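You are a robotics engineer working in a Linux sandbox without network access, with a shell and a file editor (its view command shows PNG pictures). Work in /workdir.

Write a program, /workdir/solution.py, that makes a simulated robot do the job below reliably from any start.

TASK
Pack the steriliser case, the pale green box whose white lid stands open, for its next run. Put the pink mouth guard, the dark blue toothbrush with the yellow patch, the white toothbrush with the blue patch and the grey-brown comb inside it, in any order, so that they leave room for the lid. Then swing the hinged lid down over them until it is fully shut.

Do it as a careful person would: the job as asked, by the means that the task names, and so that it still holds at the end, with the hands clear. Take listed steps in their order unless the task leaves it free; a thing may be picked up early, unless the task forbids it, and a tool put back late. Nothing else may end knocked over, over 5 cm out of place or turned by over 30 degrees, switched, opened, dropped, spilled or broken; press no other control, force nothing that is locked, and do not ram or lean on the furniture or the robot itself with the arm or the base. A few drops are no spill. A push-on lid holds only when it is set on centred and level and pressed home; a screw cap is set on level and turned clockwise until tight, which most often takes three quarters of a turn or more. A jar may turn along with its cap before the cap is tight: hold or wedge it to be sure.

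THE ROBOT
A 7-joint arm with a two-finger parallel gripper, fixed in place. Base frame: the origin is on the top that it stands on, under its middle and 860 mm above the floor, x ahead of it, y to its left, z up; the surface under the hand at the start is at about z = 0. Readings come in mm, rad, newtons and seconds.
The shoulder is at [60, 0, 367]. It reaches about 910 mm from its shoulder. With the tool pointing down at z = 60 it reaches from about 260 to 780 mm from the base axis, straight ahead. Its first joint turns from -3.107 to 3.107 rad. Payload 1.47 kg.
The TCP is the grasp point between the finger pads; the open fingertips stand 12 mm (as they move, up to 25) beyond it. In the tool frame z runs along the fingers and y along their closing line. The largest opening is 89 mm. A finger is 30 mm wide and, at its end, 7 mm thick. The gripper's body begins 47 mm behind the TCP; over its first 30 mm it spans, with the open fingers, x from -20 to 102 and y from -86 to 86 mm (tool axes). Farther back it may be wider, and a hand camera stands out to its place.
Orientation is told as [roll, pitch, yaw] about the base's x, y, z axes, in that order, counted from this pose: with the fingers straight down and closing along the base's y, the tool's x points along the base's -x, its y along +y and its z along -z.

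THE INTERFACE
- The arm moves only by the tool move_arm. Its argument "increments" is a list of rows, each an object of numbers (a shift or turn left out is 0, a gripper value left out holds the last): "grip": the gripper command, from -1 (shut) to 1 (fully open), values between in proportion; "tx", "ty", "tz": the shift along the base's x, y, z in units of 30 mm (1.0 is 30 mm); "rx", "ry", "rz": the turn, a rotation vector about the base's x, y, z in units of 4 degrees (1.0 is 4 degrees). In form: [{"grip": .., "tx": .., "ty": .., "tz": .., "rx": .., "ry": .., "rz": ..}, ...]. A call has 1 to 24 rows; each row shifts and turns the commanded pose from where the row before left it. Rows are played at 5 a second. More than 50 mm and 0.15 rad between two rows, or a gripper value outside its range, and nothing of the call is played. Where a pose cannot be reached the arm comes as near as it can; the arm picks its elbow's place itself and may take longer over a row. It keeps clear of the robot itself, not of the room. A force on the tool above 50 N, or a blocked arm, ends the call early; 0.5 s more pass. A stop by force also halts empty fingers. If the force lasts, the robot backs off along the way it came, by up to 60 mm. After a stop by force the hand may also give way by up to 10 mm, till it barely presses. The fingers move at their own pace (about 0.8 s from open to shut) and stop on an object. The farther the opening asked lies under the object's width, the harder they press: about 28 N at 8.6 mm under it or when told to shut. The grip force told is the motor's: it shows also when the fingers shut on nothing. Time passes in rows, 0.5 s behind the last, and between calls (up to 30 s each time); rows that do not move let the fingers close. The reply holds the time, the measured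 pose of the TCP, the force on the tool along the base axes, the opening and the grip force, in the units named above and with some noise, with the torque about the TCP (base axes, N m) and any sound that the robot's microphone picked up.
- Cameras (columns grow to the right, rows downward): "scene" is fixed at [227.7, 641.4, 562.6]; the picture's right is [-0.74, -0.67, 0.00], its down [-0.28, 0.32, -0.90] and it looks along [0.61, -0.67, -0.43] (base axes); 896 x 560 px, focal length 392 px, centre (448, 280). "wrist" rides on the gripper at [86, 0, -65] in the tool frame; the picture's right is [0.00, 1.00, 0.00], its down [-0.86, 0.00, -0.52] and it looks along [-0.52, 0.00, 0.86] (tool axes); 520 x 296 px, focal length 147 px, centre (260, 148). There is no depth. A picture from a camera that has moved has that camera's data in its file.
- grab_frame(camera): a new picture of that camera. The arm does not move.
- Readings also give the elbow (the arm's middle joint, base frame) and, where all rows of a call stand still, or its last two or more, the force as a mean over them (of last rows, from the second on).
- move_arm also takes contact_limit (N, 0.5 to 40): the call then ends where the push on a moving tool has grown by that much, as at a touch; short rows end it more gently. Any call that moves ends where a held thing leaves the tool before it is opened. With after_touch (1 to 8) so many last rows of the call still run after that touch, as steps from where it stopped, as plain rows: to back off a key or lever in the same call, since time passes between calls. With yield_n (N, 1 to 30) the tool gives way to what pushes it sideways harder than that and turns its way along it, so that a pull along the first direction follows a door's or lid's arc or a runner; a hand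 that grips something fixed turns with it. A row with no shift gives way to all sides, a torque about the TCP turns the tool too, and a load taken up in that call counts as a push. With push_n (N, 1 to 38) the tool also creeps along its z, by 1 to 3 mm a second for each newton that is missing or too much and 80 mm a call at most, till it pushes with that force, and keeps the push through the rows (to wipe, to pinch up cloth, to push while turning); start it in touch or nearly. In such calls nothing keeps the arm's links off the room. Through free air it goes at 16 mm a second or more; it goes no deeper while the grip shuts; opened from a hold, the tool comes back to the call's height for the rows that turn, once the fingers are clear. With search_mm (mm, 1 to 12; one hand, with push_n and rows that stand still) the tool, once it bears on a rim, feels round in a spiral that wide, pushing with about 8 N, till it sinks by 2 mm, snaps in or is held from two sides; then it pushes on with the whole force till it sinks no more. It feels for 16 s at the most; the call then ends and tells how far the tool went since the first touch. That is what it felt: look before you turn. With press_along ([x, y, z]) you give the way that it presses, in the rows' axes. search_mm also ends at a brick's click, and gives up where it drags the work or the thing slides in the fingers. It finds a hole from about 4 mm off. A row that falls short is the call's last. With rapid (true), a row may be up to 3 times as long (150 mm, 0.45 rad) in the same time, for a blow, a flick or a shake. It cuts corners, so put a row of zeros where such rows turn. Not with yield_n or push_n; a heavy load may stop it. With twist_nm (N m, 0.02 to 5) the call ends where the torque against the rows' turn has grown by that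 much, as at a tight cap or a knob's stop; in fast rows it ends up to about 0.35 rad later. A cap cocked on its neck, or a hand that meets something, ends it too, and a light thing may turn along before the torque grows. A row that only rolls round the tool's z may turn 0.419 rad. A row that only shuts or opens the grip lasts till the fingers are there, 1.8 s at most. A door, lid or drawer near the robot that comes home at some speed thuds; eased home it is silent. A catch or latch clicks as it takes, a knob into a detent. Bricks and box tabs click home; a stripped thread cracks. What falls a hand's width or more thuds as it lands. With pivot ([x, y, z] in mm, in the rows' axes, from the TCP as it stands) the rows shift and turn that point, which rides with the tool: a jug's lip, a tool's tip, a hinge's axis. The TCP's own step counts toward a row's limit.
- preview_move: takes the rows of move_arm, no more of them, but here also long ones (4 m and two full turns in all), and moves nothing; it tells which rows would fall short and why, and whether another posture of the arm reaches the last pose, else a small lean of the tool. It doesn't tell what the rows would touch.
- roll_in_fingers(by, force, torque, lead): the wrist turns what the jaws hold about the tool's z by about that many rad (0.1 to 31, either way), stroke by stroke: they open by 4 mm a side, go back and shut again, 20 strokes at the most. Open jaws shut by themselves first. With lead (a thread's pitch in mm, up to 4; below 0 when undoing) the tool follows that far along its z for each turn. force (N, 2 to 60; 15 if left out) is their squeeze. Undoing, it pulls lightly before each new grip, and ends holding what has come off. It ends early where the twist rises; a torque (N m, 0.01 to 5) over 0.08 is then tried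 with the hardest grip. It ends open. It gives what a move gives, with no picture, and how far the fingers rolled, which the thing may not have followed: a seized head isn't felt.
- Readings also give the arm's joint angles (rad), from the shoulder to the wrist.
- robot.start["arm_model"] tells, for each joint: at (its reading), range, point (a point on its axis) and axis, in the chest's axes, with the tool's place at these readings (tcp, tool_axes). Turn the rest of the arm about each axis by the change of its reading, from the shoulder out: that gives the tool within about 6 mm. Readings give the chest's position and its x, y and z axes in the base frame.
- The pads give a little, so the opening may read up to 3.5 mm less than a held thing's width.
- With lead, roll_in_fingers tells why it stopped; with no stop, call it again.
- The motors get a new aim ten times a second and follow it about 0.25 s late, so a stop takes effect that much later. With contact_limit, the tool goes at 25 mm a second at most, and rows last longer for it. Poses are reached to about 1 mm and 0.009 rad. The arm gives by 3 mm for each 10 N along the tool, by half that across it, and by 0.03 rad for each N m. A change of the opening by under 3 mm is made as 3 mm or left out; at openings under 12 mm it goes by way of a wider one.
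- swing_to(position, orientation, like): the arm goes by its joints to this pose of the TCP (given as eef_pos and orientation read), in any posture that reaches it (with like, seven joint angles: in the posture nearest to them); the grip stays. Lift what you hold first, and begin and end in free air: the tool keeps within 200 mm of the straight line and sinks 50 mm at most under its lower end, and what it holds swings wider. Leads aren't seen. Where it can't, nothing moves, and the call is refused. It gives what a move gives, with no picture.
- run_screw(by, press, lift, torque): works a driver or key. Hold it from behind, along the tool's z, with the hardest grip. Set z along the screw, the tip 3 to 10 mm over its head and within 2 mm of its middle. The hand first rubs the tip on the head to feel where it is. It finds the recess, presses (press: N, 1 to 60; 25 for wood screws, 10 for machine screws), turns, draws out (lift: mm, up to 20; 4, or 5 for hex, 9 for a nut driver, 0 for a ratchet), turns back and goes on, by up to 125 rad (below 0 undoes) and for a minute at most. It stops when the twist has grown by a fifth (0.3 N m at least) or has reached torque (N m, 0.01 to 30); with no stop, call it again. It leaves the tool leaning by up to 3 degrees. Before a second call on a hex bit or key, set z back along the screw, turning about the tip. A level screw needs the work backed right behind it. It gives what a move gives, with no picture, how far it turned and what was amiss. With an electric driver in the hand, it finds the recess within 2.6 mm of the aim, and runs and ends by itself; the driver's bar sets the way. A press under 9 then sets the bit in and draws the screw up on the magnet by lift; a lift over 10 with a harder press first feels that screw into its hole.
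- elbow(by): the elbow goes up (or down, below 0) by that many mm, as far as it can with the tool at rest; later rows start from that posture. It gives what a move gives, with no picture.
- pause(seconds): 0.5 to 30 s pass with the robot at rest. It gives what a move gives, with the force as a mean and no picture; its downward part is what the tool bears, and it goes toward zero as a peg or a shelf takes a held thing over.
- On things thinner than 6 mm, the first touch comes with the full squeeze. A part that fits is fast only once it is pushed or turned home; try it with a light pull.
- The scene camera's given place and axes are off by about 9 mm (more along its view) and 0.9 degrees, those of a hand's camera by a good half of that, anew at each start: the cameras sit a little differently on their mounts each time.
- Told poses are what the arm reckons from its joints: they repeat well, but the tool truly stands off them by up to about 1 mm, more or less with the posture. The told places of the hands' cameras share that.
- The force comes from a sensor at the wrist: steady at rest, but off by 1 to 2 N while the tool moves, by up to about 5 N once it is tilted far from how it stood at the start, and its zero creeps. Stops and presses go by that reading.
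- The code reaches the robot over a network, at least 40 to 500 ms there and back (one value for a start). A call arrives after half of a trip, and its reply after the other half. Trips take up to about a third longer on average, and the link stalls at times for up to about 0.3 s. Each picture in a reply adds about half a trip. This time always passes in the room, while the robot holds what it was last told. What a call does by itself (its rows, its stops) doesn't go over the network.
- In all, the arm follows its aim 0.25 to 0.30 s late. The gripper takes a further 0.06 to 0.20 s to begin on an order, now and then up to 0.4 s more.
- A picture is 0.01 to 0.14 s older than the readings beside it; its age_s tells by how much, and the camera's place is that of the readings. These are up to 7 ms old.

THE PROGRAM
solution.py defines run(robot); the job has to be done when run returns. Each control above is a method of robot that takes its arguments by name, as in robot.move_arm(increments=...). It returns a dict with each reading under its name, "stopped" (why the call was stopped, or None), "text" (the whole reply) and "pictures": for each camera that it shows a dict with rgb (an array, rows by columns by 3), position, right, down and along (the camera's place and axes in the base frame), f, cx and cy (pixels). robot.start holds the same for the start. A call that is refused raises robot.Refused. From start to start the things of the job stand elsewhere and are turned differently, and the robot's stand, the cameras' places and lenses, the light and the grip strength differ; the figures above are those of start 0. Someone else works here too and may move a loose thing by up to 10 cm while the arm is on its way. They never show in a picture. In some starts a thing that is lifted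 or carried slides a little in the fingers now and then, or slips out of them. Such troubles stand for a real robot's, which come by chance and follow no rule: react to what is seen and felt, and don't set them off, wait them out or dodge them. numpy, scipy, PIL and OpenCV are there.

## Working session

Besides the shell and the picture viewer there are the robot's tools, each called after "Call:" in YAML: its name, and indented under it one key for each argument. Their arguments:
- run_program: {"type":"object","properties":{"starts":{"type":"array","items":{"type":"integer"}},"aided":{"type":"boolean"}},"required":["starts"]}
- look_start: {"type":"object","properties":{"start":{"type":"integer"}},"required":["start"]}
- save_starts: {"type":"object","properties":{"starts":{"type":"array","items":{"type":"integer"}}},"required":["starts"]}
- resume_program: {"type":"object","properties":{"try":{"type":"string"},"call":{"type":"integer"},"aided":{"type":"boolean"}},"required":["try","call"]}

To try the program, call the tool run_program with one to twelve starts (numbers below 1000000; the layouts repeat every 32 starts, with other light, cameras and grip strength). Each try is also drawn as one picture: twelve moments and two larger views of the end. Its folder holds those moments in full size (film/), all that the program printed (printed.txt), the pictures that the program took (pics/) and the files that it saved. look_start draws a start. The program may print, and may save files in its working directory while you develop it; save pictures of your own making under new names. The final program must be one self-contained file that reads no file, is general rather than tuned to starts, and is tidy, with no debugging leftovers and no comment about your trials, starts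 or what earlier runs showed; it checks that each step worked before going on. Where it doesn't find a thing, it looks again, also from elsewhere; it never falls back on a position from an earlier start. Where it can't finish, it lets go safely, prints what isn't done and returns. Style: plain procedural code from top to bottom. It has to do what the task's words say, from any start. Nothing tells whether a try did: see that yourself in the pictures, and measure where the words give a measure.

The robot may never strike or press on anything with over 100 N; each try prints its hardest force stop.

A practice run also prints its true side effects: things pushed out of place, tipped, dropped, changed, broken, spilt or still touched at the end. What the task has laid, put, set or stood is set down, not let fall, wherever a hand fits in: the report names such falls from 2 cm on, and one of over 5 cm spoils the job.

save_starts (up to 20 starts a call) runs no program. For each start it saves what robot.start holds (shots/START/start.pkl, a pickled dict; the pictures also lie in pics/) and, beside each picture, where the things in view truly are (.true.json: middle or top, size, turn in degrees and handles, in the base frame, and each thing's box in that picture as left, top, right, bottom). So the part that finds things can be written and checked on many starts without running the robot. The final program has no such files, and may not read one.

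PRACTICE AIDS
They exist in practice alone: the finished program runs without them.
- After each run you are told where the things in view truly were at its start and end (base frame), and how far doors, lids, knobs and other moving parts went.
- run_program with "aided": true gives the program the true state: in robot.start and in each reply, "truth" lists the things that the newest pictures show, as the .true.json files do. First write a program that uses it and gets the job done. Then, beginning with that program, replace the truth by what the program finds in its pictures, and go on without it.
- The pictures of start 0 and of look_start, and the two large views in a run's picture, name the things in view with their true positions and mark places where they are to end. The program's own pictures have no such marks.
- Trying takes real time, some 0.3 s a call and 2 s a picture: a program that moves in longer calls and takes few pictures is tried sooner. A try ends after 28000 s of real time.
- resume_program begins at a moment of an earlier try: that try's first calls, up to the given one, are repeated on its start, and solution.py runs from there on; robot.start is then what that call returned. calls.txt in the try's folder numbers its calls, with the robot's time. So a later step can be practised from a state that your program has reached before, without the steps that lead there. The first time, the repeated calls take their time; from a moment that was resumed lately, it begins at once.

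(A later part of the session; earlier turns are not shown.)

Call:
run_program:
  starts: [33,34,35,38,40,41,43,44,49,57,59,60]
  aided: true

```text
start 33: the program ran to its end; ended at 299 s after 156 calls; force stops 0; side effects: none; picture: runs/009_start33/film.png
truly, at the start (base frame, mm): mouth guard middle [210.0, 124.0, 6.0], turned -79.0 degrees; UV steriliser middle [457.0, 156.0, 35.0], turned 131.0 degrees; toothbrush middle [383.0, 314.0, 6.0], turned -47.0 degrees; toothbrush middle [315.0, 334.0, 6.0], turned -47.0 degrees; comb middle [199.0, 371.0, 3.0], turned -132.0 degrees; UV steriliser lid middle [395.0, 101.0, 145.0], turned to 100.1 degrees (shut 0.0, open 105.0); UV steriliser plug middle [421.0, 42.0, 22.0], turned -134.0 degrees
truly, at the end (base frame, mm): UV steriliser middle [457.0, 155.0, 35.0], turned 131.0 degrees; UV steriliser lid middle [462.0, 159.0, 76.0], turned to -0.0 degrees (shut 0.0, open 105.0); UV steriliser plug middle [421.0, 42.0, 22.0], turned -134.0 degrees; UV steriliser cord middle [406.0, 73.0, 10.0]; gold ring middle [573.0, 304.0, 3.0], turned -135.0 degrees; brass hoop middle [629.0, 233.0, 3.0], turned -135.0 degrees; red gel nail stand middle [339.0, 14.0, 13.0], turned -135.0 degrees; ultrasonic bath start button middle [741.0, 270.0, 55.0], slid to -0.0 (shut 0.0, open 3.0); silver bangle middle [679.0, 325.0, 4.0], turned -135.0 degrees; water jug middle [643.0, 474.0, 73.0], turned 115.0 degrees; ultrasonic bath lid middle [829.0, 231.0, 114.0], turned to -0.0 degrees (shut 0.0, open 105.0); ultrasonic bath middle [826.0, 235.0, 55.0], turned -135.0 degrees; teal gel nail stand middle [233.0, -21.0, 13.0], turned -135.0 degrees; nail lamp start button middle [438.0, -184.0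, 94.0], slid to -0.0 (shut 0.0, open 3.0); nail lamp middle [437.0, -182.0, 46.0], turned -135.0 degrees; nail drawer middle [521.0, 299.0, -187.0], slid to 0.0 (shut 0.0, open 400.0)
truly, parts that move: UV steriliser lid turns from 0 (shut) to 105 (open) degrees: 100.1 at the start, 0 to 100.3 on the way, -0 at the end; ultrasonic bath start button slides from 0 (shut) to 3 (open) mm: -0 at the start, -0 to -0 on the way, -0 at the end; nail lamp start button slides from 0 (shut) to 3 (open) mm: -0 at the start, -0 to -0 on the way, -0 at the end; ultrasonic bath lid turns from 0 (shut) to 105 (open) degrees: -0 at the start, -0 to -0 on the way, -0 at the end; wax warmer dial turns from 0 (shut) to 240 (open) degrees: 0 at the start, 0 to 0 on the way, 0 at the end; UV steriliser start button slides from 0 (shut) to 3 (open) mm: -0 at the start, -0 to -0 on the way, -0 at the end; nail drawer slides from 0 (shut) to 400 (open) mm: 0 at the start, 0 to 0 on the way, 0 at the end; battery drawer slides from 0 (shut) to 400 (open) mm: 0 at the start, 0 to 0 on the way, 0 at the end

start 34: the program ran to its end; ended at 337 s after 166 calls; force stops 1, the hardest at 50 N; side effects: uv box plug tipped; picture: runs/009_start34/film.png
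truly, at the start (base frame, mm): mouth guard middle [238.0, 387.0, 6.0], turned -29.0 degrees; UV steriliser middle [457.0, 161.0, 38.0], turned 128.0 degrees; toothbrush middle [383.0, 314.0, 6.0], turned -47.0 degrees; toothbrush middle [315.0, 334.0, 6.0], turned -47.0 degrees; comb middle [389.0, 565.0, 3.0], turned -106.0 degrees; UV steriliser lid middle [387.0, 109.0, 147.0], turned to 104.3 degrees (shut 0.0, open 105.0)
truly, at the end (base frame, mm): UV steriliser middle [457.0, 162.0, 38.0], turned 130.0 degrees; UV steriliser lid middle [461.0, 167.0, 79.0], turned to -0.0 degrees (shut 0.0, open 105.0); UV steriliser cord middle [448.0, 83.0, 17.0]; gold ring middle [573.0, 304.0, 3.0], turned -135.0 degrees; brass hoop middle [629.0, 233.0, 3.0], turned -135.0 degrees; UV steriliser plug middle [375.0, 36.0, 26.0], turned -67.0 degrees; ultrasonic bath start button middle [741.0, 270.0, 55.0], slid to -0.0 (shut 0.0, open 3.0); red gel nail stand middle [323.0, 27.0, 13.0], turned -116.0 degrees; silver bangle middle [679.0, 325.0, 4.0], turned -135.0 degrees; water jug middle [643.0, 474.0, 73.0], turned 115.0 degrees; ultrasonic bath lid middle [829.0, 231.0, 114.0], turned to -0.0 degrees (shut 0.0, open 105.0); ultrasonic bath middle [826.0, 234.0, 55.0], turned -135.0 degrees; teal gel nail stand middle [233.0, -21.0, 13.0], turned -135.0 degrees; nail lamp start button middle [438.0, -184.0, 94.0], slid to -0.0 (shut 0.0, open 3.0); nail lamp middle [437.0, -182.0, 46.0], turned -135.0 degrees
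truly, parts that move: UV steriliser lid turns from 0 (shut) to 105 (open) degrees: 104.3 at the start, -0 to 105 on the way, -0 at the end; UV steriliser start button slides from 0 (shut) to 3 (open) mm: -0 at the start, -0 to -0 on the way, -0 at the end; ultrasonic bath start button slides from 0 (shut) to 3 (open) mm: -0 at the start, -0 to -0 on the way, -0 at the end; nail lamp start button slides from 0 (shut) to 3 (open) mm: -0 at the start, -0 to -0 on the way, -0 at the end; ultrasonic bath lid turns from 0 (shut) to 105 (open) degrees: -0 at the start, -0 to -0 on the way, -0 at the end; wax warmer dial turns from 0 (shut) to 240 (open) degrees: 0 at the start, 0 to 0 on the way, 0 at the end

start 35: the program ran to its end; ended at 255 s after 119 calls; force stops 0; side effects: none; picture: runs/009_start35/film.png
truly, at the start (base frame, mm): mouth guard middle [252.0, 179.0, 6.0], turned -67.0 degrees; UV steriliser middle [491.0, 138.0, 35.0], turned 129.0 degrees; toothbrush middle [383.0, 314.0, 6.0], turned -47.0 degrees; toothbrush middle [315.0, 334.0, 6.0], turned -47.0 degrees; comb middle [130.0, 310.0, 3.0], turned -132.0 degrees; UV steriliser lid middle [427.0, 86.0, 145.0], turned to 100.1 degrees (shut 0.0, open 105.0); UV steriliser cord middle [513.0, 31.0, 21.0]; gold ring middle [573.0, 304.0, 3.0], turned -135.0 degrees; red gel nail stand middle [339.0, 14.0, 13.0], turned -135.0 degrees; brass hoop middle [629.0, 233.0, 3.0], turned -135.0 degrees; ultrasonic bath start button middle [741.0, 270.0, 55.0], slid to -0.0 (shut 0.0, open 3.0)
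truly, at the end (base frame, mm): UV steriliser middle [491.0, 138.0, 35.0], turned 129.0 degrees; UV steriliser lid middle [496.0, 142.0, 76.0], turned to -0.0 degrees (shut 0.0, open 105.0); UV steriliser cord middle [513.0, 31.0, 21.0]; brass hoop middle [629.0, 233.0, 3.0], turned -135.0 degrees; gold ring middle [573.0, 304.0, 3.0], turned -135.0 degrees; ultrasonic bath start button middle [741.0, 270.0, 55.0], slid to -0.0 (shut 0.0, open 3.0); UV steriliser plug middle [615.0, -49.0, 22.0], turned -133.0 degrees; silver bangle middle [679.0, 325.0, 4.0], turned -135.0 degrees; red gel nail stand middle [339.0, 14.0, 13.0], turned -135.0 degrees; ultrasonic bath lid middle [829.0, 231.0, 114.0], turned to -0.0 degrees (shut 0.0, open 105.0); ultrasonic bath middle [826.0, 235.0, 55.0], turned -135.0 degrees; water jug middle [643.0, 474.0, 73.0], turned 115.0 degrees; nail lamp start button middle [438.0, -184.0, 94.0], slid to -0.0 (shut 0.0, open 3.0); nail lamp middle [437.0, -182.0, 46.0], turned -135.0 degrees; teal gel nail stand middle [233.0, -21.0, 13.0], turned -135.0 degrees; ultrasonic bath plug middle [929.0, 61.0, 130.0], turned -135.0 degrees
truly, parts that move: UV steriliser lid turns from 0 (shut) to 105 (open) degrees: 100.1 at the start, -0 to 100.2 on the way, -0 at the end; ultrasonic bath start button slides from 0 (shut) to 3 (open) mm: -0 at the start, -0 to -0 on the way, -0 at the end; ultrasonic bath lid turns from 0 (shut) to 105 (open) degrees: -0 at the start, -0 to -0 on the way, -0 at the end; nail lamp start button slides from 0 (shut) to 3 (open) mm: -0 at the start, -0 to -0 on the way, -0 at the end; wax warmer dial turns from 0 (shut) to 240 (open) degrees: 0 at the start, 0 to 0 on the way, 0 at the end; UV steriliser start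 button slides from 0 (shut) to 3 (open) mm: -0 at the start, -0 to -0 on the way, -0 at the end

start 38: the program crashed; ended at 243 s after 130 calls; force stops 0; side effects: retainer is still touched; picture: runs/009_start38/film.png
truly, at the start (base frame, mm): mouth guard middle [191.0, -79.0, 6.0], turned 174.0 degrees; UV steriliser middle [395.0, -274.0, 38.0], turned 70.0 degrees; toothbrush middle [442.0, -49.0, 6.0], turned -92.0 degrees; toothbrush middle [409.0, 13.0, 6.0], turned -92.0 degrees; comb middle [585.0, 90.0, 3.0], turned -145.0 degrees; UV steriliser lid middle [318.0, -243.0, 148.0], turned to 100.7 degrees (shut 0.0, open 105.0)
truly, at the end (base frame, mm): mouth guard middle [194.0, -72.0, 46.0], turned 175.0 degrees; UV steriliser middle [396.0, -274.0, 38.0], turned 70.0 degrees; toothbrush middle [412.0, -281.0, 30.0], turned 162.0 degrees; comb middle [405.0, -294.0, 24.0], turned -110.0 degrees; UV steriliser lid middle [317.0, -242.0, 147.0], turned to 101.7 degrees (shut 0.0, open 105.0); teal gel nail stand middle [100.0, -180.0, 13.0], turned 180.0 degrees; red gel nail stand middle [200.0, -230.0, 13.0], turned 180.0 degrees; nail polish bottle middle [0.0, -210.0, 36.0], turned -160.0 degrees; nail polish bottle middle [20.0, -270.0, 36.0], turned 180.0 degrees; wax tin middle [-100.0, -220.0, 35.0], turned 180.0 degrees; nail lamp middle [130.0, -438.0, 46.0], turned 180.0 degrees; gold ring middle [570.0, -190.0, 3.0], turned 180.0 degrees; wax warmer dial middle [-110.0, -323.0, 43.0], turned to 0.0 degrees (shut 0.0, open 240.0); brass hoop middle [560.0, -280.0, 3.0], turned 180.0 degrees; nail drawer middle [530.0, -157.0, -187.0], slid to 0.0 (shut 0.0, open 400.0)
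truly, parts that move: UV steriliser lid turns from 0 (shut) to 105 (open) degrees: 100.7 at the start, 100.7 to 101.7 on the way, 101.7 at the end; ultrasonic bath start button slides from 0 (shut) to 3 (open) mm: -0 at the start, -0 to -0 on the way, -0 at the end; ultrasonic bath lid turns from 0 (shut) to 105 (open) degrees: -0 at the start, -0 to -0 on the way, -0 at the end; nail drawer slides from 0 (shut) to 400 (open) mm: 0 at the start, 0 to 0 on the way, 0 at the end; UV steriliser start button slides from 0 (shut) to 3 (open) mm: -0 at the start, -0 to -0 on the way, -0 at the end; wax warmer dial turns from 0 (shut) to 240 (open) degrees: 0 at the start, 0 to 0 on the way, 0 at the end; nail lamp start button slides from 0 (shut) to 3 (open) mm: -0 at the start, -0 to -0 on the way, -0 at the end
Traceback (most recent call last):
  File "solution.py", line 624, in run
    if held and lay_in(job, name, held):
                ~~~~~~^^^^^^^^^^^^^^^^^
  File "solution.py", line 575, in lay_in
    raise Unfinished(f"the {name} can't be brought down into the case")
<run_path>.Unfinished: the mouth guard can't be brought down into the case

start 40: the program ran to its end; ended at 242 s after 118 calls; force stops 0; side effects: none; picture: runs/009_start40/film.png
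truly, at the start (base frame, mm): mouth guard middle [286.0, 383.0, 6.0], turned -154.0 degrees; UV steriliser middle [462.0, 112.0, 35.0], turned 145.0 degrees; toothbrush middle [348.0, 278.0, 6.0], turned -47.0 degrees; toothbrush middle [280.0, 299.0, 6.0], turned -47.0 degrees; comb middle [394.0, 537.0, 3.0], turned 41.0 degrees; UV steriliser lid middle [414.0, 45.0, 145.0], turned to 100.1 degrees (shut 0.0, open 105.0)
truly, at the end (base frame, mm): UV steriliser middle [461.0, 111.0, 35.0], turned 145.0 degrees; UV steriliser lid middle [465.0, 116.0, 76.0], turned to -0.0 degrees (shut 0.0, open 105.0); UV steriliser start button middle [463.0, 192.0, 35.0], slid to -0.0 (shut 0.0, open 3.0); brass hoop middle [594.0, 198.0, 3.0], turned -135.0 degrees; UV steriliser cord middle [476.0, -4.0, 19.0]; gold ring middle [537.0, 269.0, 3.0], turned -135.0 degrees; ultrasonic bath start button middle [706.0, 235.0, 55.0], slid to -0.0 (shut 0.0, open 3.0); silver bangle middle [643.0, 290.0, 4.0], turned -135.0 degrees; red gel nail stand middle [304.0, -21.0, 13.0], turned -135.0 degrees; ultrasonic bath lid middle [794.0, 196.0, 114.0], turned to -0.0 degrees (shut 0.0, open 105.0); water jug middle [608.0, 438.0, 73.0], turned 115.0 degrees; ultrasonic bath middle [791.0, 199.0, 55.0], turned -135.0 degrees; nail lamp start button middle [403.0, -219.0, 94.0], slid to -0.0 (shut 0.0, open 3.0); teal gel nail stand middle [198.0, -57.0, 13.0], turned -135.0 degrees; nail lamp middle [402.0, -218.0, 46.0], turned -135.0 degrees
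truly, parts that move: UV steriliser lid turns from 0 (shut) to 105 (open) degrees: 100.1 at the start, -0 to 100.8 on the way, -0 at the end; UV steriliser start button slides from 0 (shut) to 3 (open) mm: -0 at the start, -0 to -0 on the way, -0 at the end; ultrasonic bath start button slides from 0 (shut) to 3 (open) mm: -0 at the start, -0 to -0 on the way, -0 at the end; ultrasonic bath lid turns from 0 (shut) to 105 (open) degrees: -0 at the start, -0 to -0 on the way, -0 at the end; nail lamp start button slides from 0 (shut) to 3 (open) mm: -0 at the start, -0 to -0 on the way, -0 at the end

start 41: the program ran to its end; ended at 248 s after 124 calls; force stops 0; side effects: none; picture: runs/009_start41/film.png
truly, at the start (base frame, mm): mouth guard middle [177.0, 355.0, 6.0], turned 71.0 degrees; UV steriliser middle [469.0, 179.0, 35.0], turned 164.0 degrees; toothbrush middle [383.0, 314.0, 6.0], turned -47.0 degrees; toothbrush middle [315.0, 334.0, 6.0], turned -47.0 degrees; comb middle [367.0, 463.0, 3.0], turned 59.0 degrees; UV steriliser lid middle [446.0, 98.0, 145.0], turned to 100.7 degrees (shut 0.0, open 105.0); UV steriliser start button middle [445.0, 255.0, 35.0], slid to -0.0 (shut 0.0, open 3.0)
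truly, at the end (base frame, mm): UV steriliser middle [469.0, 177.0, 35.0], turned 164.0 degrees; UV steriliser lid middle [470.0, 183.0, 76.0], turned to -0.0 degrees (shut 0.0, open 105.0); gold ring middle [573.0, 304.0, 3.0], turned -135.0 degrees; brass hoop middle [629.0, 233.0, 3.0], turned -135.0 degrees; UV steriliser cord middle [499.0, 36.0, 10.0]; silver bangle middle [679.0, 325.0, 4.0], turned -135.0 degrees; ultrasonic bath start button middle [741.0, 270.0, 55.0], slid to -0.0 (shut 0.0, open 3.0); red gel nail stand middle [339.0, 14.0, 13.0], turned -135.0 degrees; water jug middle [643.0, 474.0, 73.0], turned 115.0 degrees; UV steriliser plug middle [608.0, -36.0, 21.0], turned -112.0 degrees; ultrasonic bath lid middle [829.0, 231.0, 114.0], turned to -0.0 degrees (shut 0.0, open 105.0); ultrasonic bath middle [826.0, 235.0, 55.0], turned -135.0 degrees; teal gel nail stand middle [233.0, -21.0, 13.0], turned -135.0 degrees; nail lamp start button middle [438.0, -184.0, 94.0], slid to -0.0 (shut 0.0, open 3.0); nail lamp middle [437.0, -182.0, 46.0], turned -135.0 degrees
truly, parts that move: UV steriliser lid turns from 0 (shut) to 105 (open) degrees: 100.7 at the start, -0 to 100.9 on the way, -0 at the end; UV steriliser start button slides from 0 (shut) to 3 (open) mm: -0 at the start, -0 to -0 on the way, -0 at the end; ultrasonic bath start button slides from 0 (shut) to 3 (open) mm: -0 at the start, -0 to -0 on the way, -0 at the end; nail lamp start button slides from 0 (shut) to 3 (open) mm: -0 at the start, -0 to -0 on the way, -0 at the end; ultrasonic bath lid turns from 0 (shut) to 105 (open) degrees: -0 at the start, -0 to -0 on the way, -0 at the end; wax warmer dial turns from 0 (shut) to 240 (open) degrees: 0 at the start, 0 to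 0 on the way, 0 at the end

start 43: the program ran to its end; ended at 298 s after 143 calls; force stops 0; side effects: none; picture: runs/009_start43/film.png
truly, at the start (base frame, mm): mouth guard middle [267.0, 84.0, 6.0], turned -34.0 degrees; UV steriliser middle [472.0, -302.0, 39.0], turned -85.0 degrees; toothbrush middle [542.0, -49.0, 6.0], turned -92.0 degrees; toothbrush middle [509.0, 13.0, 6.0], turned -92.0 degrees; comb middle [702.0, 8.0, 3.0], turned -91.0 degrees; UV steriliser lid middle [557.0, -291.0, 148.0], turned to 102.4 degrees (shut 0.0, open 105.0); sun lotion bottle middle [405.0, -550.0, 681.0], turned -173.0 degrees; sonic fluid bottle middle [575.0, -550.0, 666.0], turned 173.0 degrees; nail lamp start button middle [230.0, -440.0, 94.0], slid to -0.0 (shut 0.0, open 3.0); red gel nail stand middle [300.0, -230.0, 13.0], turned 180.0 degrees
truly, at the end (base frame, mm): UV steriliser middle [474.0, -301.0, 39.0], turned -88.0 degrees; UV steriliser lid middle [468.0, -300.0, 80.0], turned to -0.0 degrees (shut 0.0, open 105.0); UV steriliser cord middle [515.0, -384.0, 18.0]; red gel nail stand middle [300.0, -230.0, 13.0], turned 180.0 degrees; UV steriliser plug middle [448.0, -480.0, 21.0], turned 168.0 degrees; nail lamp start button middle [230.0, -440.0, 94.0], slid to -0.0 (shut 0.0, open 3.0); nail lamp middle [230.0, -438.0, 46.0], turned 180.0 degrees; brass hoop middle [660.0, -280.0, 3.0], turned 180.0 degrees; teal gel nail stand middle [200.0, -180.0, 13.0], turned 180.0 degrees; gold ring middle [670.0, -190.0, 3.0], turned 180.0 degrees; nail polish bottle middle [120.0, -270.0, 36.0], turned 180.0 degrees; ultrasonic bath start button middle [765.0, -333.0, 55.0], slid to -0.0 (shut 0.0, open 3.0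); silver bangle middle [760.0, -250.0, 4.0], turned 180.0 degrees; nail polish bottle middle [100.0, -210.0, 36.0], turned -160.0 degrees; ultrasonic bath lid middle [800.0, -423.0, 114.0], turned to -0.0 degrees (shut 0.0, open 105.0); nail lamp plug middle [180.0, -614.0, 130.0], turned 180.0 degrees
truly, parts that move: UV steriliser lid turns from 0 (shut) to 105 (open) degrees: 102.4 at the start, -0 to 105 on the way, -0 at the end; nail lamp start button slides from 0 (shut) to 3 (open) mm: -0 at the start, -0 to -0 on the way, -0 at the end; ultrasonic bath start button slides from 0 (shut) to 3 (open) mm: -0 at the start, -0 to -0 on the way, -0 at the end; UV steriliser start button slides from 0 (shut) to 3 (open) mm: -0 at the start, -0 to -0 on the way, -0 at the end; ultrasonic bath lid turns from 0 (shut) to 105 (open) degrees: -0 at the start, -0 to -0 on the way, -0 at the end; nail drawer slides from 0 (shut) to 400 (open) mm: 0 at the start, 0 to 0 on the way, 0 at the end; battery drawer slides from 0 (shut) to 400 (open) mm: 0 at the start, 0 to 0 on the way, 0 at the end

start 44: the program ran to its end; ended at 293 s after 123 calls; force stops 1, the hardest at 50 N; side effects: uv box plug tipped; picture: runs/009_start44/film.png
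truly, at the start (base frame, mm): mouth guard middle [258.0, 164.0, 6.0], turned -173.0 degrees; UV steriliser middle [458.0, 109.0, 38.0], turned 127.0 degrees; toothbrush middle [383.0, 314.0, 6.0], turned -47.0 degrees; toothbrush middle [315.0, 334.0, 6.0], turned -47.0 degrees; comb middle [361.0, 463.0, 3.0], turned -42.0 degrees; UV steriliser lid middle [387.0, 58.0, 147.0], turned to 103.7 degrees (shut 0.0, open 105.0)
truly, at the end (base frame, mm): UV steriliser middle [457.0, 110.0, 38.0], turned 127.0 degrees; UV steriliser lid middle [462.0, 115.0, 79.0], turned to -0.0 degrees (shut 0.0, open 105.0); UV steriliser cord middle [444.0, 31.0, 17.0]; brass hoop middle [629.0, 233.0, 3.0], turned -135.0 degrees; UV steriliser plug middle [370.0, -15.0, 29.0], turned -67.0 degrees; red gel nail stand middle [339.0, 14.0, 13.0], turned -135.0 degrees; gold ring middle [573.0, 304.0, 3.0], turned -135.0 degrees; ultrasonic bath start button middle [741.0, 270.0, 55.0], slid to -0.0 (shut 0.0, open 3.0); silver bangle middle [679.0, 325.0, 4.0], turned -135.0 degrees; nail lamp start button middle [438.0, -184.0, 94.0], slid to -0.0 (shut 0.0, open 3.0); teal gel nail stand middle [233.0, -21.0, 13.0], turned -135.0 degrees; ultrasonic bath lid middle [829.0, 231.0, 114.0], turned to -0.0 degrees (shut 0.0, open 105.0); nail lamp middle [437.0, -182.0, 46.0], turned -135.0 degrees; ultrasonic bath middle [826.0, 235.0, 55.0], turned -135.0 degrees; water jug middle [643.0, 474.0, 73.0], turned 115.0 degrees; nail polish bottle middle [240.0, -141.0, 36.0], turned -135.0 degrees
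truly, parts that move: UV steriliser lid turns from 0 (shut) to 105 (open) degrees: 103.7 at the start, -0 to 105 on the way, -0 at the end; ultrasonic bath start button slides from 0 (shut) to 3 (open) mm: -0 at the start, -0 to -0 on the way, -0 at the end; ultrasonic bath lid turns from 0 (shut) to 105 (open) degrees: -0 at the start, -0 to -0 on the way, -0 at the end; nail lamp start button slides from 0 (shut) to 3 (open) mm: -0 at the start, -0 to -0 on the way, -0 at the end; wax warmer dial turns from 0 (shut) to 240 (open) degrees: 0 at the start, 0 to 0 on the way, 0 at the end; UV steriliser start button slides from 0 (shut) to 3 (open) mm: -0 at the start, -0 to -0 on the way, -0 at the end

start 49: the program ran to its end; ended at 225 s after 117 calls; force stops 0; side effects: none; picture: runs/009_start49/film.png
truly, at the start (base frame, mm): mouth guard middle [301.0, 177.0, 6.0], turned 74.0 degrees; UV steriliser middle [481.0, 156.0, 35.0], turned -135.0 degrees; toothbrush middle [383.0, 314.0, 6.0], turned -47.0 degrees; toothbrush middle [315.0, 334.0, 6.0], turned -47.0 degrees; comb middle [494.0, 346.0, 3.0], turned 34.0 degrees; UV steriliser lid middle [539.0, 97.0, 145.0], turned to 100.1 degrees (shut 0.0, open 105.0); sun lotion bottle middle [640.0, -138.0, 681.0], turned -128.0 degrees; nail lamp start button middle [438.0, -184.0, 94.0], slid to -0.0 (shut 0.0, open 3.0); make-up remover bottle middle [700.0, -78.0, 674.0], turned -135.0 degrees; UV steriliser start button middle [402.0, 171.0, 35.0], slid to -0.0 (shut 0.0, open 3.0); red gel nail stand middle [339.0, 14.0, 13.0], turned -135.0 degrees; nail lamp middle [437.0, -182.0, 46.0], turned -135.0 degrees; sonic fluid bottle middle [760.0, -18.0, 666.0], turned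 -142.0 degrees; teal gel nail stand middle [233.0, -21.0, 13.0], turned -135.0 degrees
truly, at the end (base frame, mm): UV steriliser middle [481.0, 156.0, 35.0], turned -135.0 degrees; UV steriliser lid middle [476.0, 160.0, 76.0], turned to -0.0 degrees (shut 0.0, open 105.0); UV steriliser start button middle [402.0, 171.0, 35.0], slid to -0.0 (shut 0.0, open 3.0); UV steriliser cord middle [571.0, 47.0, 16.0]; gold ring middle [573.0, 304.0, 3.0], turned -135.0 degrees; brass hoop middle [629.0, 233.0, 3.0], turned -135.0 degrees; red gel nail stand middle [339.0, 14.0, 13.0], turned -135.0 degrees; UV steriliser plug middle [615.0, -49.0, 22.0], turned -135.0 degrees; ultrasonic bath start button middle [741.0, 270.0, 55.0], slid to -0.0 (shut 0.0, open 3.0); silver bangle middle [679.0, 325.0, 4.0], turned -135.0 degrees; teal gel nail stand middle [233.0, -21.0, 13.0], turned -135.0 degrees; water jug middle [643.0, 474.0, 73.0], turned 115.0 degrees; nail lamp start button middle [438.0, -184.0, 94.0], slid to -0.0 (shut 0.0, open 3.0); ultrasonic bath lid middle [829.0, 231.0, 114.0], turned to -0.0 degrees (shut 0.0, open 105.0); nail lamp middle [437.0, -182.0, 46.0], turned -135.0 degrees; ultrasonic bath middle [826.0, 234.0, 55.0], turned -135.0 degrees
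truly, parts that move: UV steriliser lid turns from 0 (shut) to 105 (open) degrees: 100.1 at the start, -0 to 100.2 on the way, -0 at the end; nail lamp start button slides from 0 (shut) to 3 (open) mm: -0 at the start, -0 to -0 on the way, -0 at the end; UV steriliser start button slides from 0 (shut) to 3 (open) mm: -0 at the start, -0 to -0 on the way, -0 at the end; ultrasonic bath start button slides from 0 (shut) to 3 (open) mm: -0 at the start, -0 to -0 on the way, -0 at the end; ultrasonic bath lid turns from 0 (shut) to 105 (open) degrees: -0 at the start, -0 to -0 on the way, -0 at the end; wax warmer dial turns from 0 (shut) to 240 (open) degrees: 0 at the start, 0 to 0 on the way, 0 at the end

start 57: the program ran to its end; ended at 374 s after 155 calls; force stops 1, the hardest at 50 N; side effects: none; picture: runs/009_start57/film.png
truly, at the start (base frame, mm): mouth guard middle [209.0, -58.0, 6.0], turned -8.0 degrees; UV steriliser middle [77.0, -485.0, 38.0], turned -131.0 degrees; toothbrush middle [314.0, -383.0, 6.0], turned -137.0 degrees; toothbrush middle [334.0, -315.0, 6.0], turned -137.0 degrees; comb middle [468.0, -337.0, 3.0], turned -47.0 degrees; UV steriliser lid middle [144.0, -540.0, 147.0], turned to 103.0 degrees (shut 0.0, open 105.0)
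truly, at the end (base frame, mm): UV steriliser middle [77.0, -485.0, 38.0], turned -132.0 degrees; UV steriliser lid middle [72.0, -480.0, 79.0], turned to -0.0 degrees (shut 0.0, open 105.0); red gel nail stand middle [14.0, -339.0, 13.0], turned 135.0 degrees; UV steriliser cord middle [61.0, -586.0, 13.0]; nail lamp start button middle [-184.0, -438.0, 94.0], slid to -0.0 (shut 0.0, open 3.0); UV steriliser plug middle [-50.0, -617.0, 22.0], turned 135.0 degrees; nail lamp middle [-182.0, -437.0, 46.0], turned 135.0 degrees; teal gel nail stand middle [-21.0, -233.0, 13.0], turned 135.0 degrees; brass hoop middle [233.0, -629.0, 3.0], turned 135.0 degrees; nail polish bottle middle [-141.0, -240.0, 36.0], turned 135.0 degrees; gold ring middle [304.0, -573.0, 3.0], turned 135.0 degrees; nail polish bottle middle [-113.0, -184.0, 36.0], turned 155.0 degrees; nail lamp plug middle [-342.0, -526.0, 130.0], turned 135.0 degrees; nail lamp cord middle [-303.0, -510.0, 29.0]; silver bangle middle [325.0, -679.0, 4.0], turned 135.0 degrees; ultrasonic bath middle [234.0, -826.0, 55.0], turned 135.0 degrees
truly, parts that move: UV steriliser lid turns from 0 (shut) to 105 (open) degrees: 103 at the start, 0 to 105 on the way, -0 at the end; nail lamp start button slides from 0 (shut) to 3 (open) mm: -0 at the start, -0 to -0 on the way, -0 at the end; UV steriliser start button slides from 0 (shut) to 3 (open) mm: -0 at the start, -0 to -0 on the way, -0 at the end; ultrasonic bath lid turns from 0 (shut) to 105 (open) degrees: -0 at the start, -0 to -0 on the way, -0 at the end

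start 59: the program ran to its end; ended at 271 s after 119 calls; force stops 0; side effects: none; picture: runs/009_start59/film.png
truly, at the start (base frame, mm): mouth guard middle [106.0, 288.0, 6.0], turned 67.0 degrees; UV steriliser middle [479.0, 134.0, 35.0], turned -129.0 degrees; toothbrush middle [383.0, 314.0, 6.0], turned -47.0 degrees; toothbrush middle [315.0, 334.0, 6.0], turned -47.0 degrees; comb middle [441.0, 596.0, 3.0], turned 122.0 degrees; UV steriliser lid middle [544.0, 83.0, 145.0], turned to 100.1 degrees (shut 0.0, open 105.0); UV steriliser start button middle [399.0, 141.0, 35.0], slid to -0.0 (shut 0.0, open 3.0); red gel nail stand middle [339.0, 14.0, 13.0], turned -135.0 degrees; nail lamp start button middle [438.0, -184.0, 94.0], slid to -0.0 (shut 0.0, open 3.0); teal gel nail stand middle [233.0, -21.0, 13.0], turned -135.0 degrees; nail lamp middle [437.0, -182.0, 46.0], turned -135.0 degrees
truly, at the end (base frame, mm): UV steriliser middle [480.0, 134.0, 35.0], turned -129.0 degrees; UV steriliser lid middle [474.0, 138.0, 76.0], turned to -0.0 degrees (shut 0.0, open 105.0); UV steriliser start button middle [399.0, 141.0, 35.0], slid to -0.0 (shut 0.0, open 3.0); UV steriliser cord middle [577.0, 41.0, 15.0]; red gel nail stand middle [339.0, 14.0, 13.0], turned -135.0 degrees; gold ring middle [573.0, 304.0, 3.0], turned -135.0 degrees; brass hoop middle [629.0, 233.0, 3.0], turned -135.0 degrees; UV steriliser plug middle [615.0, -49.0, 22.0], turned -135.0 degrees; teal gel nail stand middle [233.0, -21.0, 13.0], turned -135.0 degrees; ultrasonic bath start button middle [741.0, 270.0, 55.0], slid to -0.0 (shut 0.0, open 3.0); silver bangle middle [679.0, 325.0, 4.0], turned -135.0 degrees; nail lamp start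 button middle [438.0, -184.0, 94.0], slid to -0.0 (shut 0.0, open 3.0); nail lamp middle [437.0, -182.0, 46.0], turned -135.0 degrees; water jug middle [643.0, 474.0, 73.0], turned 115.0 degrees; ultrasonic bath lid middle [829.0, 231.0, 114.0], turned to -0.0 degrees (shut 0.0, open 105.0); nail polish bottle middle [240.0, -141.0, 36.0], turned -135.0 degrees
truly, parts that move: UV steriliser lid turns from 0 (shut) to 105 (open) degrees: 100.1 at the start, -0 to 100.2 on the way, -0 at the end; UV steriliser start button slides from 0 (shut) to 3 (open) mm: -0 at the start, -0 to -0 on the way, -0 at the end; nail lamp start button slides from 0 (shut) to 3 (open) mm: -0 at the start, -0 to -0 on the way, -0 at the end; ultrasonic bath start button slides from 0 (shut) to 3 (open) mm: -0 at the start, -0 to -0 on the way, -0 at the end; ultrasonic bath lid turns from 0 (shut) to 105 (open) degrees: -0 at the start, -0 to -0 on the way, -0 at the end; wax warmer dial turns from 0 (shut) to 240 (open) degrees: 0 at the start, 0 to 0 on the way, 0 at the end; nail drawer slides from 0 (shut) to 400 (open) mm: 0 at the start, 0 to 0 on the way, 0 at the end

start 60: the program ran to its end; ended at 242 s after 119 calls; force stops 0; side effects: none; picture: runs/009_start60/film.png
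truly, at the start (base frame, mm): mouth guard middle [355.0, 494.0, 6.0], turned 25.0 degrees; UV steriliser middle [493.0, 134.0, 35.0], turned -84.0 degrees; toothbrush middle [383.0, 314.0, 6.0], turned -47.0 degrees; toothbrush middle [315.0, 334.0, 6.0], turned -47.0 degrees; comb middle [517.0, 412.0, 3.0], turned 123.0 degrees; UV steriliser lid middle [575.0, 142.0, 145.0], turned to 100.0 degrees (shut 0.0, open 105.0); water jug middle [643.0, 474.0, 73.0], turned 115.0 degrees
truly, at the end (base frame, mm): UV steriliser middle [493.0, 134.0, 35.0], turned -84.0 degrees; UV steriliser lid middle [487.0, 133.0, 76.0], turned to -0.0 degrees (shut 0.0, open 105.0); UV steriliser start button middle [431.0, 82.0, 35.0], slid to -0.0 (shut 0.0, open 3.0); UV steriliser cord middle [582.0, 62.0, 14.0]; red gel nail stand middle [339.0, 14.0, 13.0], turned -135.0 degrees; brass hoop middle [629.0, 233.0, 3.0], turned -135.0 degrees; gold ring middle [573.0, 304.0, 3.0], turned -135.0 degrees; UV steriliser plug middle [615.0, -49.0, 22.0], turned -136.0 degrees; nail lamp start button middle [438.0, -184.0, 94.0], slid to -0.0 (shut 0.0, open 3.0); teal gel nail stand middle [233.0, -21.0, 13.0], turned -135.0 degrees; ultrasonic bath start button middle [741.0, 270.0, 55.0], slid to -0.0 (shut 0.0, open 3.0); nail lamp middle [437.0, -182.0, 46.0], turned -135.0 degrees; silver bangle middle [679.0, 325.0, 4.0], turned -135.0 degrees; ultrasonic bath lid middle [829.0, 231.0, 114.0], turned to -0.0 degrees (shut 0.0, open 105.0); nail polish bottle middle [184.0, -113.0, 36.0], turned -115.0 degrees; water jug middle [643.0, 474.0, 73.0], turned 115.0 degrees
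truly, parts that move: UV steriliser lid turns from 0 (shut) to 105 (open) degrees: 100 at the start, -0 to 100.2 on the way, -0 at the end; UV steriliser start button slides from 0 (shut) to 3 (open) mm: -0 at the start, -0 to -0 on the way, -0 at the end; ultrasonic bath start button slides from 0 (shut) to 3 (open) mm: -0 at the start, -0 to -0 on the way, -0 at the end; ultrasonic bath lid turns from 0 (shut) to 105 (open) degrees: -0 at the start, -0 to -0 on the way, -0 at the end; nail lamp start button slides from 0 (shut) to 3 (open) mm: -0 at the start, -0 to -0 on the way, -0 at the end
```

```bash
cd /workdir; for s in 34 44 57; do echo == $s; grep -E " lid |lid top" runs/009_start$s/log.txt | sed 's/ q\[[^]]*\]//' | cut -c1-150; done; echo; tail -12 runs/009_start38/log.txt | cut -c1-200; grep -c preview runs/009*/log.txt; grep -h "thud" runs/009*/log.txt | cut -c1-40; grep RETRY runs/009*/log.txt; grep "swing ref" runs/009*/log.txt
```

```text
== 34
   t298 lid p[454, 168, 268] e0.8 w88.9 F[-0.1, 0.6, 0.5]  
   t300 lid p[454, 168, 268] e0.5 w49.5 F[-0.2, 0.6, 0.4]  
   t302 lid p[369, 98, 265] e0.4 w49.5 F[0.0, 0.2, 0.7]  
   t304 lid p[369, 98, 227] e0.7 w49.5 F[-0.2, 0.2, 0.4]  
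   t312 lid p[479, 184, 160] e0.7 w49.9 F[0.1, 1.1, 0.4]  
   t318 lid p[500, 200, 105] e1.1 w49.9 F[-0.3, 1.2, -0.1]  
   t323 lid p[503, 201, 94] e0.8 w49.9 F[0.4, 0.7, 0.1]  
   t325 lid p[513, 210, 97] e0.5 w49.5 F[-0.5, 0.4, 0.3]  
   t328 lid p[487, 190, 128] e0.6 w49.5 F[-0.3, 0.0, 0.3]  
   t329 lid p[487, 190, 128] e0.3 w0.0 F[-0.2, 0.1, 0.1]  
   t333 lid p[488, 190, 109] e8.1 w0.0 F[0.3, -0.2, 1.4]  TOUCH
  lid top 81.35349782932087
   t334 lid p[488, 189, 220] e1.0 w0.0 F[-0.2, 0.3, 0.2]  
   t337 lid p[488, 189, 220] e0.7 w88.9 F[-0.4, 0.4, 0.2]  
== 44
   t251 lid p[453, 115, 267] e1.1 w88.8 F[-0.3, -0.6, 0.3]  
   t254 lid p[454, 115, 268] e0.4 w49.6 F[-0.4, -0.7, 0.3]  
   t255 lid p[367, 48, 265] e0.3 w49.6 F[-0.4, -0.6, 0.2]  
   t258 lid p[367, 48, 225] e1.4 w49.6 F[-0.5, -0.6, 0.2]  
   t266 lid p[480, 131, 160] e0.6 w50.0 F[0.7, -0.1, 0.9]  
   t272 lid p[502, 146, 106] e0.5 w50.0 F[0.2, -0.3, 0.0]  
   t278 lid p[504, 147, 94] e0.5 w50.0 F[-0.1, -0.5, 0.0]  
   t279 lid p[515, 155, 96] e0.6 w49.6 F[-0.7, -0.8, 0.2]  
   t282 lid p[489, 136, 128] e0.7 w49.6 F[-0.4, -0.9, 0.2]  
   t284 lid p[489, 136, 128] e0.4 w0.0 F[-0.4, -0.9, 0.2]  
   t288 lid p[490, 137, 108] e7.4 w0.0 F[-0.5, -0.2, 1.5]  TOUCH
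  lid top 80.54239042865268
   t290 lid p[489, 136, 220] e1.8 w0.0 F[-0.4, -0.9, 0.0]  
   t292 lid p[489, 136, 220] e0.9 w88.8 F[-0.4, -1.0, 0.2]  
== 57
   t332 lid p[82, -480, 267] e0.9 w88.7 F[-0.8, 0.1, -0.3]  
   t335 lid p[82, -480, 267] e0.4 w49.6 F[-0.8, -0.1, -0.2]  
   t336 lid p[164, -552, 265] e0.7 w49.6 F[-0.7, 0.2, -0.2]  
   t339 lid p[163, -552, 228] e1.0 w49.6 F[-1.0, -0.2, 0.0]  
   t347 lid p[57, -463, 160] e0.3 w50.0 F[-1.4, 0.2, 0.4]  
   t353 lid p[35, -446, 106] e0.8 w50.0 F[-1.0, 1.4, 0.0]  
   t359 lid p[33, -444, 94] e1.1 w50.0 F[-0.8, 2.1, -0.1]  
   t360 lid p[23, -436, 97] e0.4 w49.6 F[0.0, 1.2, 0.1]  
   t363 lid p[48, -456, 128] e1.0 w49.6 F[-0.3, 0.0, 0.0]  
   t365 lid p[48, -456, 128] e0.6 w0.0 F[-0.6, 0.0, -0.1]  
   t369 lid p[48, -456, 108] e6.6 w0.0 F[-0.3, 0.6, 1.0]  TOUCH
  lid top 79.95109303362068
   t371 lid p[49, -456, 220] e0.6 w0.0 F[-0.7, -0.2, 0.1]  
   t373 lid p[49, -456, 219] e0.8 w88.7 F[-0.5, -0.1, 0.0]  

  grasp mouth guard ([-9.0, -2.0], 150, 0, -24, 0, 23) 24.1 twist -6
   t236 near mouth guard p[210, -73, 57] e0.8 w72.8 F[-0.3, -0.1, -0.1] q[1.3, -0.4, -2.1, 2.9, -0.8, 0.6, 0.6]  
   t239 grasp mouth guard p[198, -66, 27] e0.6 w72.8 F[-0.1, 0.0, 0.2] q[1.5, -0.5, -2.4, 2.9, -1.0, 0.6, 0.8]  
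   t241 grasp mouth guard p[198, -66, 28] e0.8 w51.5 F[0.0, 0.0, 4.9] q[1.5, -0.5, -2.4, 2.9, -1.0, 0.6, 0.8]  
   t242 grasp mouth guard p[213, -75, 67] e0.7 w51.5 F[0.0, 0.3, -0.6] q[1.2, -0.4, -2.0, 2.9, -0.7, 0.7, 0.5]  
  release mouth guard (-90, -24, 0, [32.0, -18.0, 45.0], 9, 11, 6)
  way None
  way None
  way None
  way None
  way None
  way None
runs/009_start33/log.txt:0
runs/009_start34/log.txt:0
runs/009_start35/log.txt:0
runs/009_start38/log.txt:0
runs/009_start40/log.txt:0
runs/009_start41/log.txt:0
runs/009_start43/log.txt:0
runs/009_start44/log.txt:0
runs/009_start49/log.txt:0
runs/009_start57/log.txt:0
runs/009_start59/log.txt:0
runs/009_start60/log.txt:0
   t287 lid p[502, 195, 90] e1.5 w50.0 F
   t50 carry comb p[442, 342, 132] e60.3
   t236 lid p[485, 236, 91] e0.5 w50.0 F
   t212 lid p[438, 199, 92] e2.2 w49.7 F
   t232 lid p[420, 127, 94] e0.3 w49.5 F
runs/009_start33/log.txt:  RETRY blue toothbrush
runs/009_start33/log.txt:  RETRY white toothbrush
runs/009_start34/log.txt:  RETRY comb
runs/009_start34/log.txt:  RETRY comb
runs/009_start34/log.txt:  RETRY comb
runs/009_start38/log.txt:  RETRY comb
runs/009_start38/log.txt:  RETRY mouth guard
runs/009_start43/log.txt:  RETRY comb
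runs/009_start57/log.txt:  RETRY mouth guard
runs/009_start57/log.txt:  RETRY mouth guard
```

```bash
cd /workdir; cat > lg.sh <<'E'
# lg.sh run pattern [grep opts]
d=$(ls -d /workdir/runs/$1); p=$2; shift; shift
grep -E "$@" "$p" $d/log.txt | sed 's/ q\[[^]]*\]//; s/toothbrush/tb/; s/mouth guard/guard/; s/, /,/g; s/stopped in row//' | cut -c1-150
E
for s in 34 44 57; do echo == $s; sh lg.sh 009_start$s "passed its limit" -B7 -A3; done; grep -c TOUCH runs/009*/log.txt; for s in 33 34 38 43 57; do echo == $s; sh lg.sh 009_start$s RETRY -B4; done
```

```text
== 34
   t77 lost comb p[444,355,230] e0.3 w88.4 F[-0.4,0.2,0.3]  
  grasp comb ([-20.0,0.0],0,3,-8,0,15) 9.3 twist -20
   t80 hover comb p[444,355,230] e0.3 w48.4 F[-0.2,0.2,0.3]  
   t82 hover comb p[487,335,189] e1.0 w48.4 F[-0.3,0.0,0.2]  
  grasp comb ([-20.0,0.0],0,3,-8,0,15) 3.3 twist -20
   t89 near comb p[469,330,64] e0.2 w48.4 F[-0.2,-0.1,0.5]  
   t92 grasp comb p[465,329,33] e0.7 w48.4 F[-0.5,0.0,0.4]  
   t94 grasp comb p[466,329,34] e1.3 w0.0 F[0.0,0.1,0.4]  STOP  2: the force on the tool passed its limit at 50 N (the readings are from after the sto
   t95 grasp comb p[466,329,34] e1.4 w48.4 F[-0.2,0.1,0.3]  
   t97 grasp comb p[470,331,75] e1.4 w48.4 F[-0.4,0.1,-0.1]  
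  RETRY comb
== 44
  release blue tb (180,0,-8,[-13.0,9.0,45.0],7,22,7)
  way [[393.0,321.0,134.0],[484.0,117.0,134.0],[484.0,117.0,134.0],[484.0,117.0,134.0]]
   t104 carry blue tb p[393,321,133] e0.5 w11.1 F[-0.3,-0.3,0.0]  
   t112 carry blue tb p[472,146,134] e1.2 w11.1 F[-0.4,-0.2,-0.1]  
   t114 carry blue tb p[486,116,134] e1.5 w11.1 F[-0.5,-0.3,0.1]  
  release blue tb (180,0,-8,[-13.0,7.0,45.0],8,22,7)
   t120 lower blue tb p[460,96,76] e0.8 w11.1 F[-0.3,-0.2,-0.1]  
   t124 lower blue tb p[460,97,54] e11.1 w11.1 F[-0.4,-0.1,0.7]  STOP  17: the force on the tool passed its limit at 50 N (the readings are from after
  height blue tb 5.1 [0.08,-0.07,0.0]
   t126 lower blue tb p[460,97,54] e0.6 w19.6 F[-0.9,-1.3,2.2]  
   t128 lower blue tb p[483,118,134] e0.6 w19.6 F[-0.5,-0.2,0.0]  
== 57
   t237 lost guard p[244,-41,230] e0.2 w88.7 F[-0.7,0.1,1.0]  
  grasp guard ([-3.0,-8.0],120,3,-32,0,17) 16.4 twist -22
   t241 hover guard p[244,-41,230] e0.2 w76.8 F[-0.6,0.2,1.0]  
   t245 hover guard p[274,-152,190] e0.9 w76.8 F[-0.4,-1.5,0.1]  
  grasp guard ([-3.0,-8.0],120,3,-32,0,17) 10.4 twist -22
   t253 near guard p[218,-88,57] e1.5 w76.8 F[-0.7,-1.5,0.0]  
   t257 grasp guard p[206,-76,28] e0.5 w76.8 F[-0.6,-1.5,0.0]  
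   t259 grasp guard p[208,-77,29] e2.7 w11.6 F[-0.7,-1.5,0.3]  STOP  1: the force on the tool passed its limit at 50 N (the readings are from after th
   t261 grasp guard p[208,-77,29] e2.7 w77.5 F[-0.9,-1.7,-0.3]  
   t263 grasp guard p[224,-96,69] e3.2 w77.5 F[-0.8,-1.7,-0.1]  
  RETRY guard
runs/009_start33/log.txt:5
runs/009_start34/log.txt:6
runs/009_start35/log.txt:5
runs/009_start38/log.txt:4
runs/009_start40/log.txt:5
runs/009_start41/log.txt:5
runs/009_start43/log.txt:4
runs/009_start44/log.txt:4
runs/009_start49/log.txt:5
runs/009_start57/log.txt:5
runs/009_start59/log.txt:5
runs/009_start60/log.txt:5
== 33
  release blue tb (0,0,15,[12.0,11.0,50.0],7,20,8)
  way [[373.0,341.0,135.0],[468.0,181.0,135.0],[468.0,181.0,135.0],[468.0,181.0,135.0]]
   t93 carry blue tb p[373,340,136] e0.9 w0.0 F[-0.2,0.2,-0.4]  STOP  3: the held thing left the tool; the commanded pose is now the measured one
   t94 carry blue tb p[377,337,114] e0.8 w0.0 F[0.0,0.4,0.0]  
  RETRY blue tb
--
   t160 grasp white tb p[325,341,25] e0.3 w11.5 F[0.3,0.3,0.4]  
   t162 grasp white tb p[325,341,65] e0.8 w0.0 F[0.0,0.1,-0.2]  STOP  6: the held thing left the tool; the commanded pose is now the measured one
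   t164 grasp white tb p[325,341,65] e0.2 w30.0 F[-0.1,0.1,-0.3]  
   t164 grasp white tb p[325,341,66] e0.6 w30.0 F[0.0,0.2,-0.4]  
  RETRY white tb
== 34
  way [[389.0,566.0,132.0],[484.0,166.0,132.0],[484.0,166.0,132.0],[484.0,166.0,132.0]]
   t40 carry comb p[388,566,132] e0.7 w29.9 F[-0.2,-0.1,0.0]  
   t50 carry comb p[442,342,132] e60.3 w0.0 F[0.1,0.3,0.4] ['heard: thud'] STOP  20: the held thing left the tool; the commanded pose is now the measu
   t51 carry comb p[439,354,132] e0.7 w0.0 F[-0.1,0.2,-0.1]  
  RETRY comb
--
   t68 grasp comb p[440,352,39] e0.7 w48.0 F[-0.4,0.2,0.3]  
   t70 grasp comb p[440,352,40] e1.1 w0.0 F[-1.3,-0.9,6.2]  
   t72 grasp comb p[440,352,39] e0.5 w47.5 F[-0.3,0.0,0.3]  
   t73 grasp comb p[444,355,78] e0.9 w47.5 F[-0.4,0.0,0.2]  
  RETRY comb
--
   t92 grasp comb p[465,329,33] e0.7 w48.4 F[-0.5,0.0,0.4]  
   t94 grasp comb p[466,329,34] e1.3 w0.0 F[0.0,0.1,0.4]  STOP  2: the force on the tool passed its limit at 50 N (the readings are from after the sto
   t95 grasp comb p[466,329,34] e1.4 w48.4 F[-0.2,0.1,0.3]  
   t97 grasp comb p[470,331,75] e1.4 w48.4 F[-0.4,0.1,-0.1]  
  RETRY comb
== 38
   t60 lower comb p[400,-291,78] e1.1 w30.0 F[0.0,0.1,-0.2]  
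   t65 lower comb p[401,-291,52] e7.5 w0.0 F[-0.8,0.6,4.2]  TOUCH
  height comb 1.2 [-0.05,0.02,0.01]
   t66 lower comb p[400,-290,78] e58.6 w0.0 F[-0.1,0.1,-0.1]  STOP  3: the held thing left the tool; the commanded pose is now the measured one
  RETRY comb
--
   t214 grasp guard p[193,-71,27] e0.6 w72.0 F[0.2,0.1,-0.3]  
   t216 grasp guard p[194,-71,29] e2.1 w16.5 F[0.6,0.5,8.4]  
   t218 grasp guard p[193,-71,29] e1.9 w72.8 F[0.1,0.1,-0.3]  
   t219 grasp guard p[216,-61,67] e0.5 w72.8 F[-0.4,0.2,-0.4]  
  RETRY guard
== 43
  way [[702.0,8.0,132.0],[408.0,-83.0,132.0],[445.0,-285.0,132.0],[445.0,-285.0,132.0],[445.0,-285.0,132.0]]
   t42 carry comb p[702,8,132] e0.2 w30.0 F[-0.4,0.3,0.1]  
   t50 carry comb p[522,-49,133] e95.6 w0.0 F[0.2,0.2,-0.1]  STOP  16: the held thing left the tool; the commanded pose is now the measured one
   t51 carry comb p[543,-41,132] e0.5 w0.0 F[0.1,-0.1,0.0]  
  RETRY comb
== 57
   t228 grasp guard p[226,-56,31] e3.5 w51.7 F[0.3,2.1,10.5]  
   t229 grasp guard p[233,-49,46] e25.1 w9.2 F[-0.9,0.3,1.0]  STOP  3: the held thing left the tool; the commanded pose is now the measured one
   t231 grasp guard p[233,-49,46] e0.3 w76.2 F[-0.9,0.3,0.9]  
   t232 grasp guard p[244,-41,67] e0.3 w76.2 F[-0.7,0.2,1.0]  
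  RETRY guard
--
   t257 grasp guard p[206,-76,28] e0.5 w76.8 F[-0.6,-1.5,0.0]  
   t259 grasp guard p[208,-77,29] e2.7 w11.6 F[-0.7,-1.5,0.3]  STOP  1: the force on the tool passed its limit at 50 N (the readings are from after th
   t261 grasp guard p[208,-77,29] e2.7 w77.5 F[-0.9,-1.7,-0.3]  
   t263 grasp guard p[224,-96,69] e3.2 w77.5 F[-0.8,-1.7,-0.1]  
  RETRY guard
```

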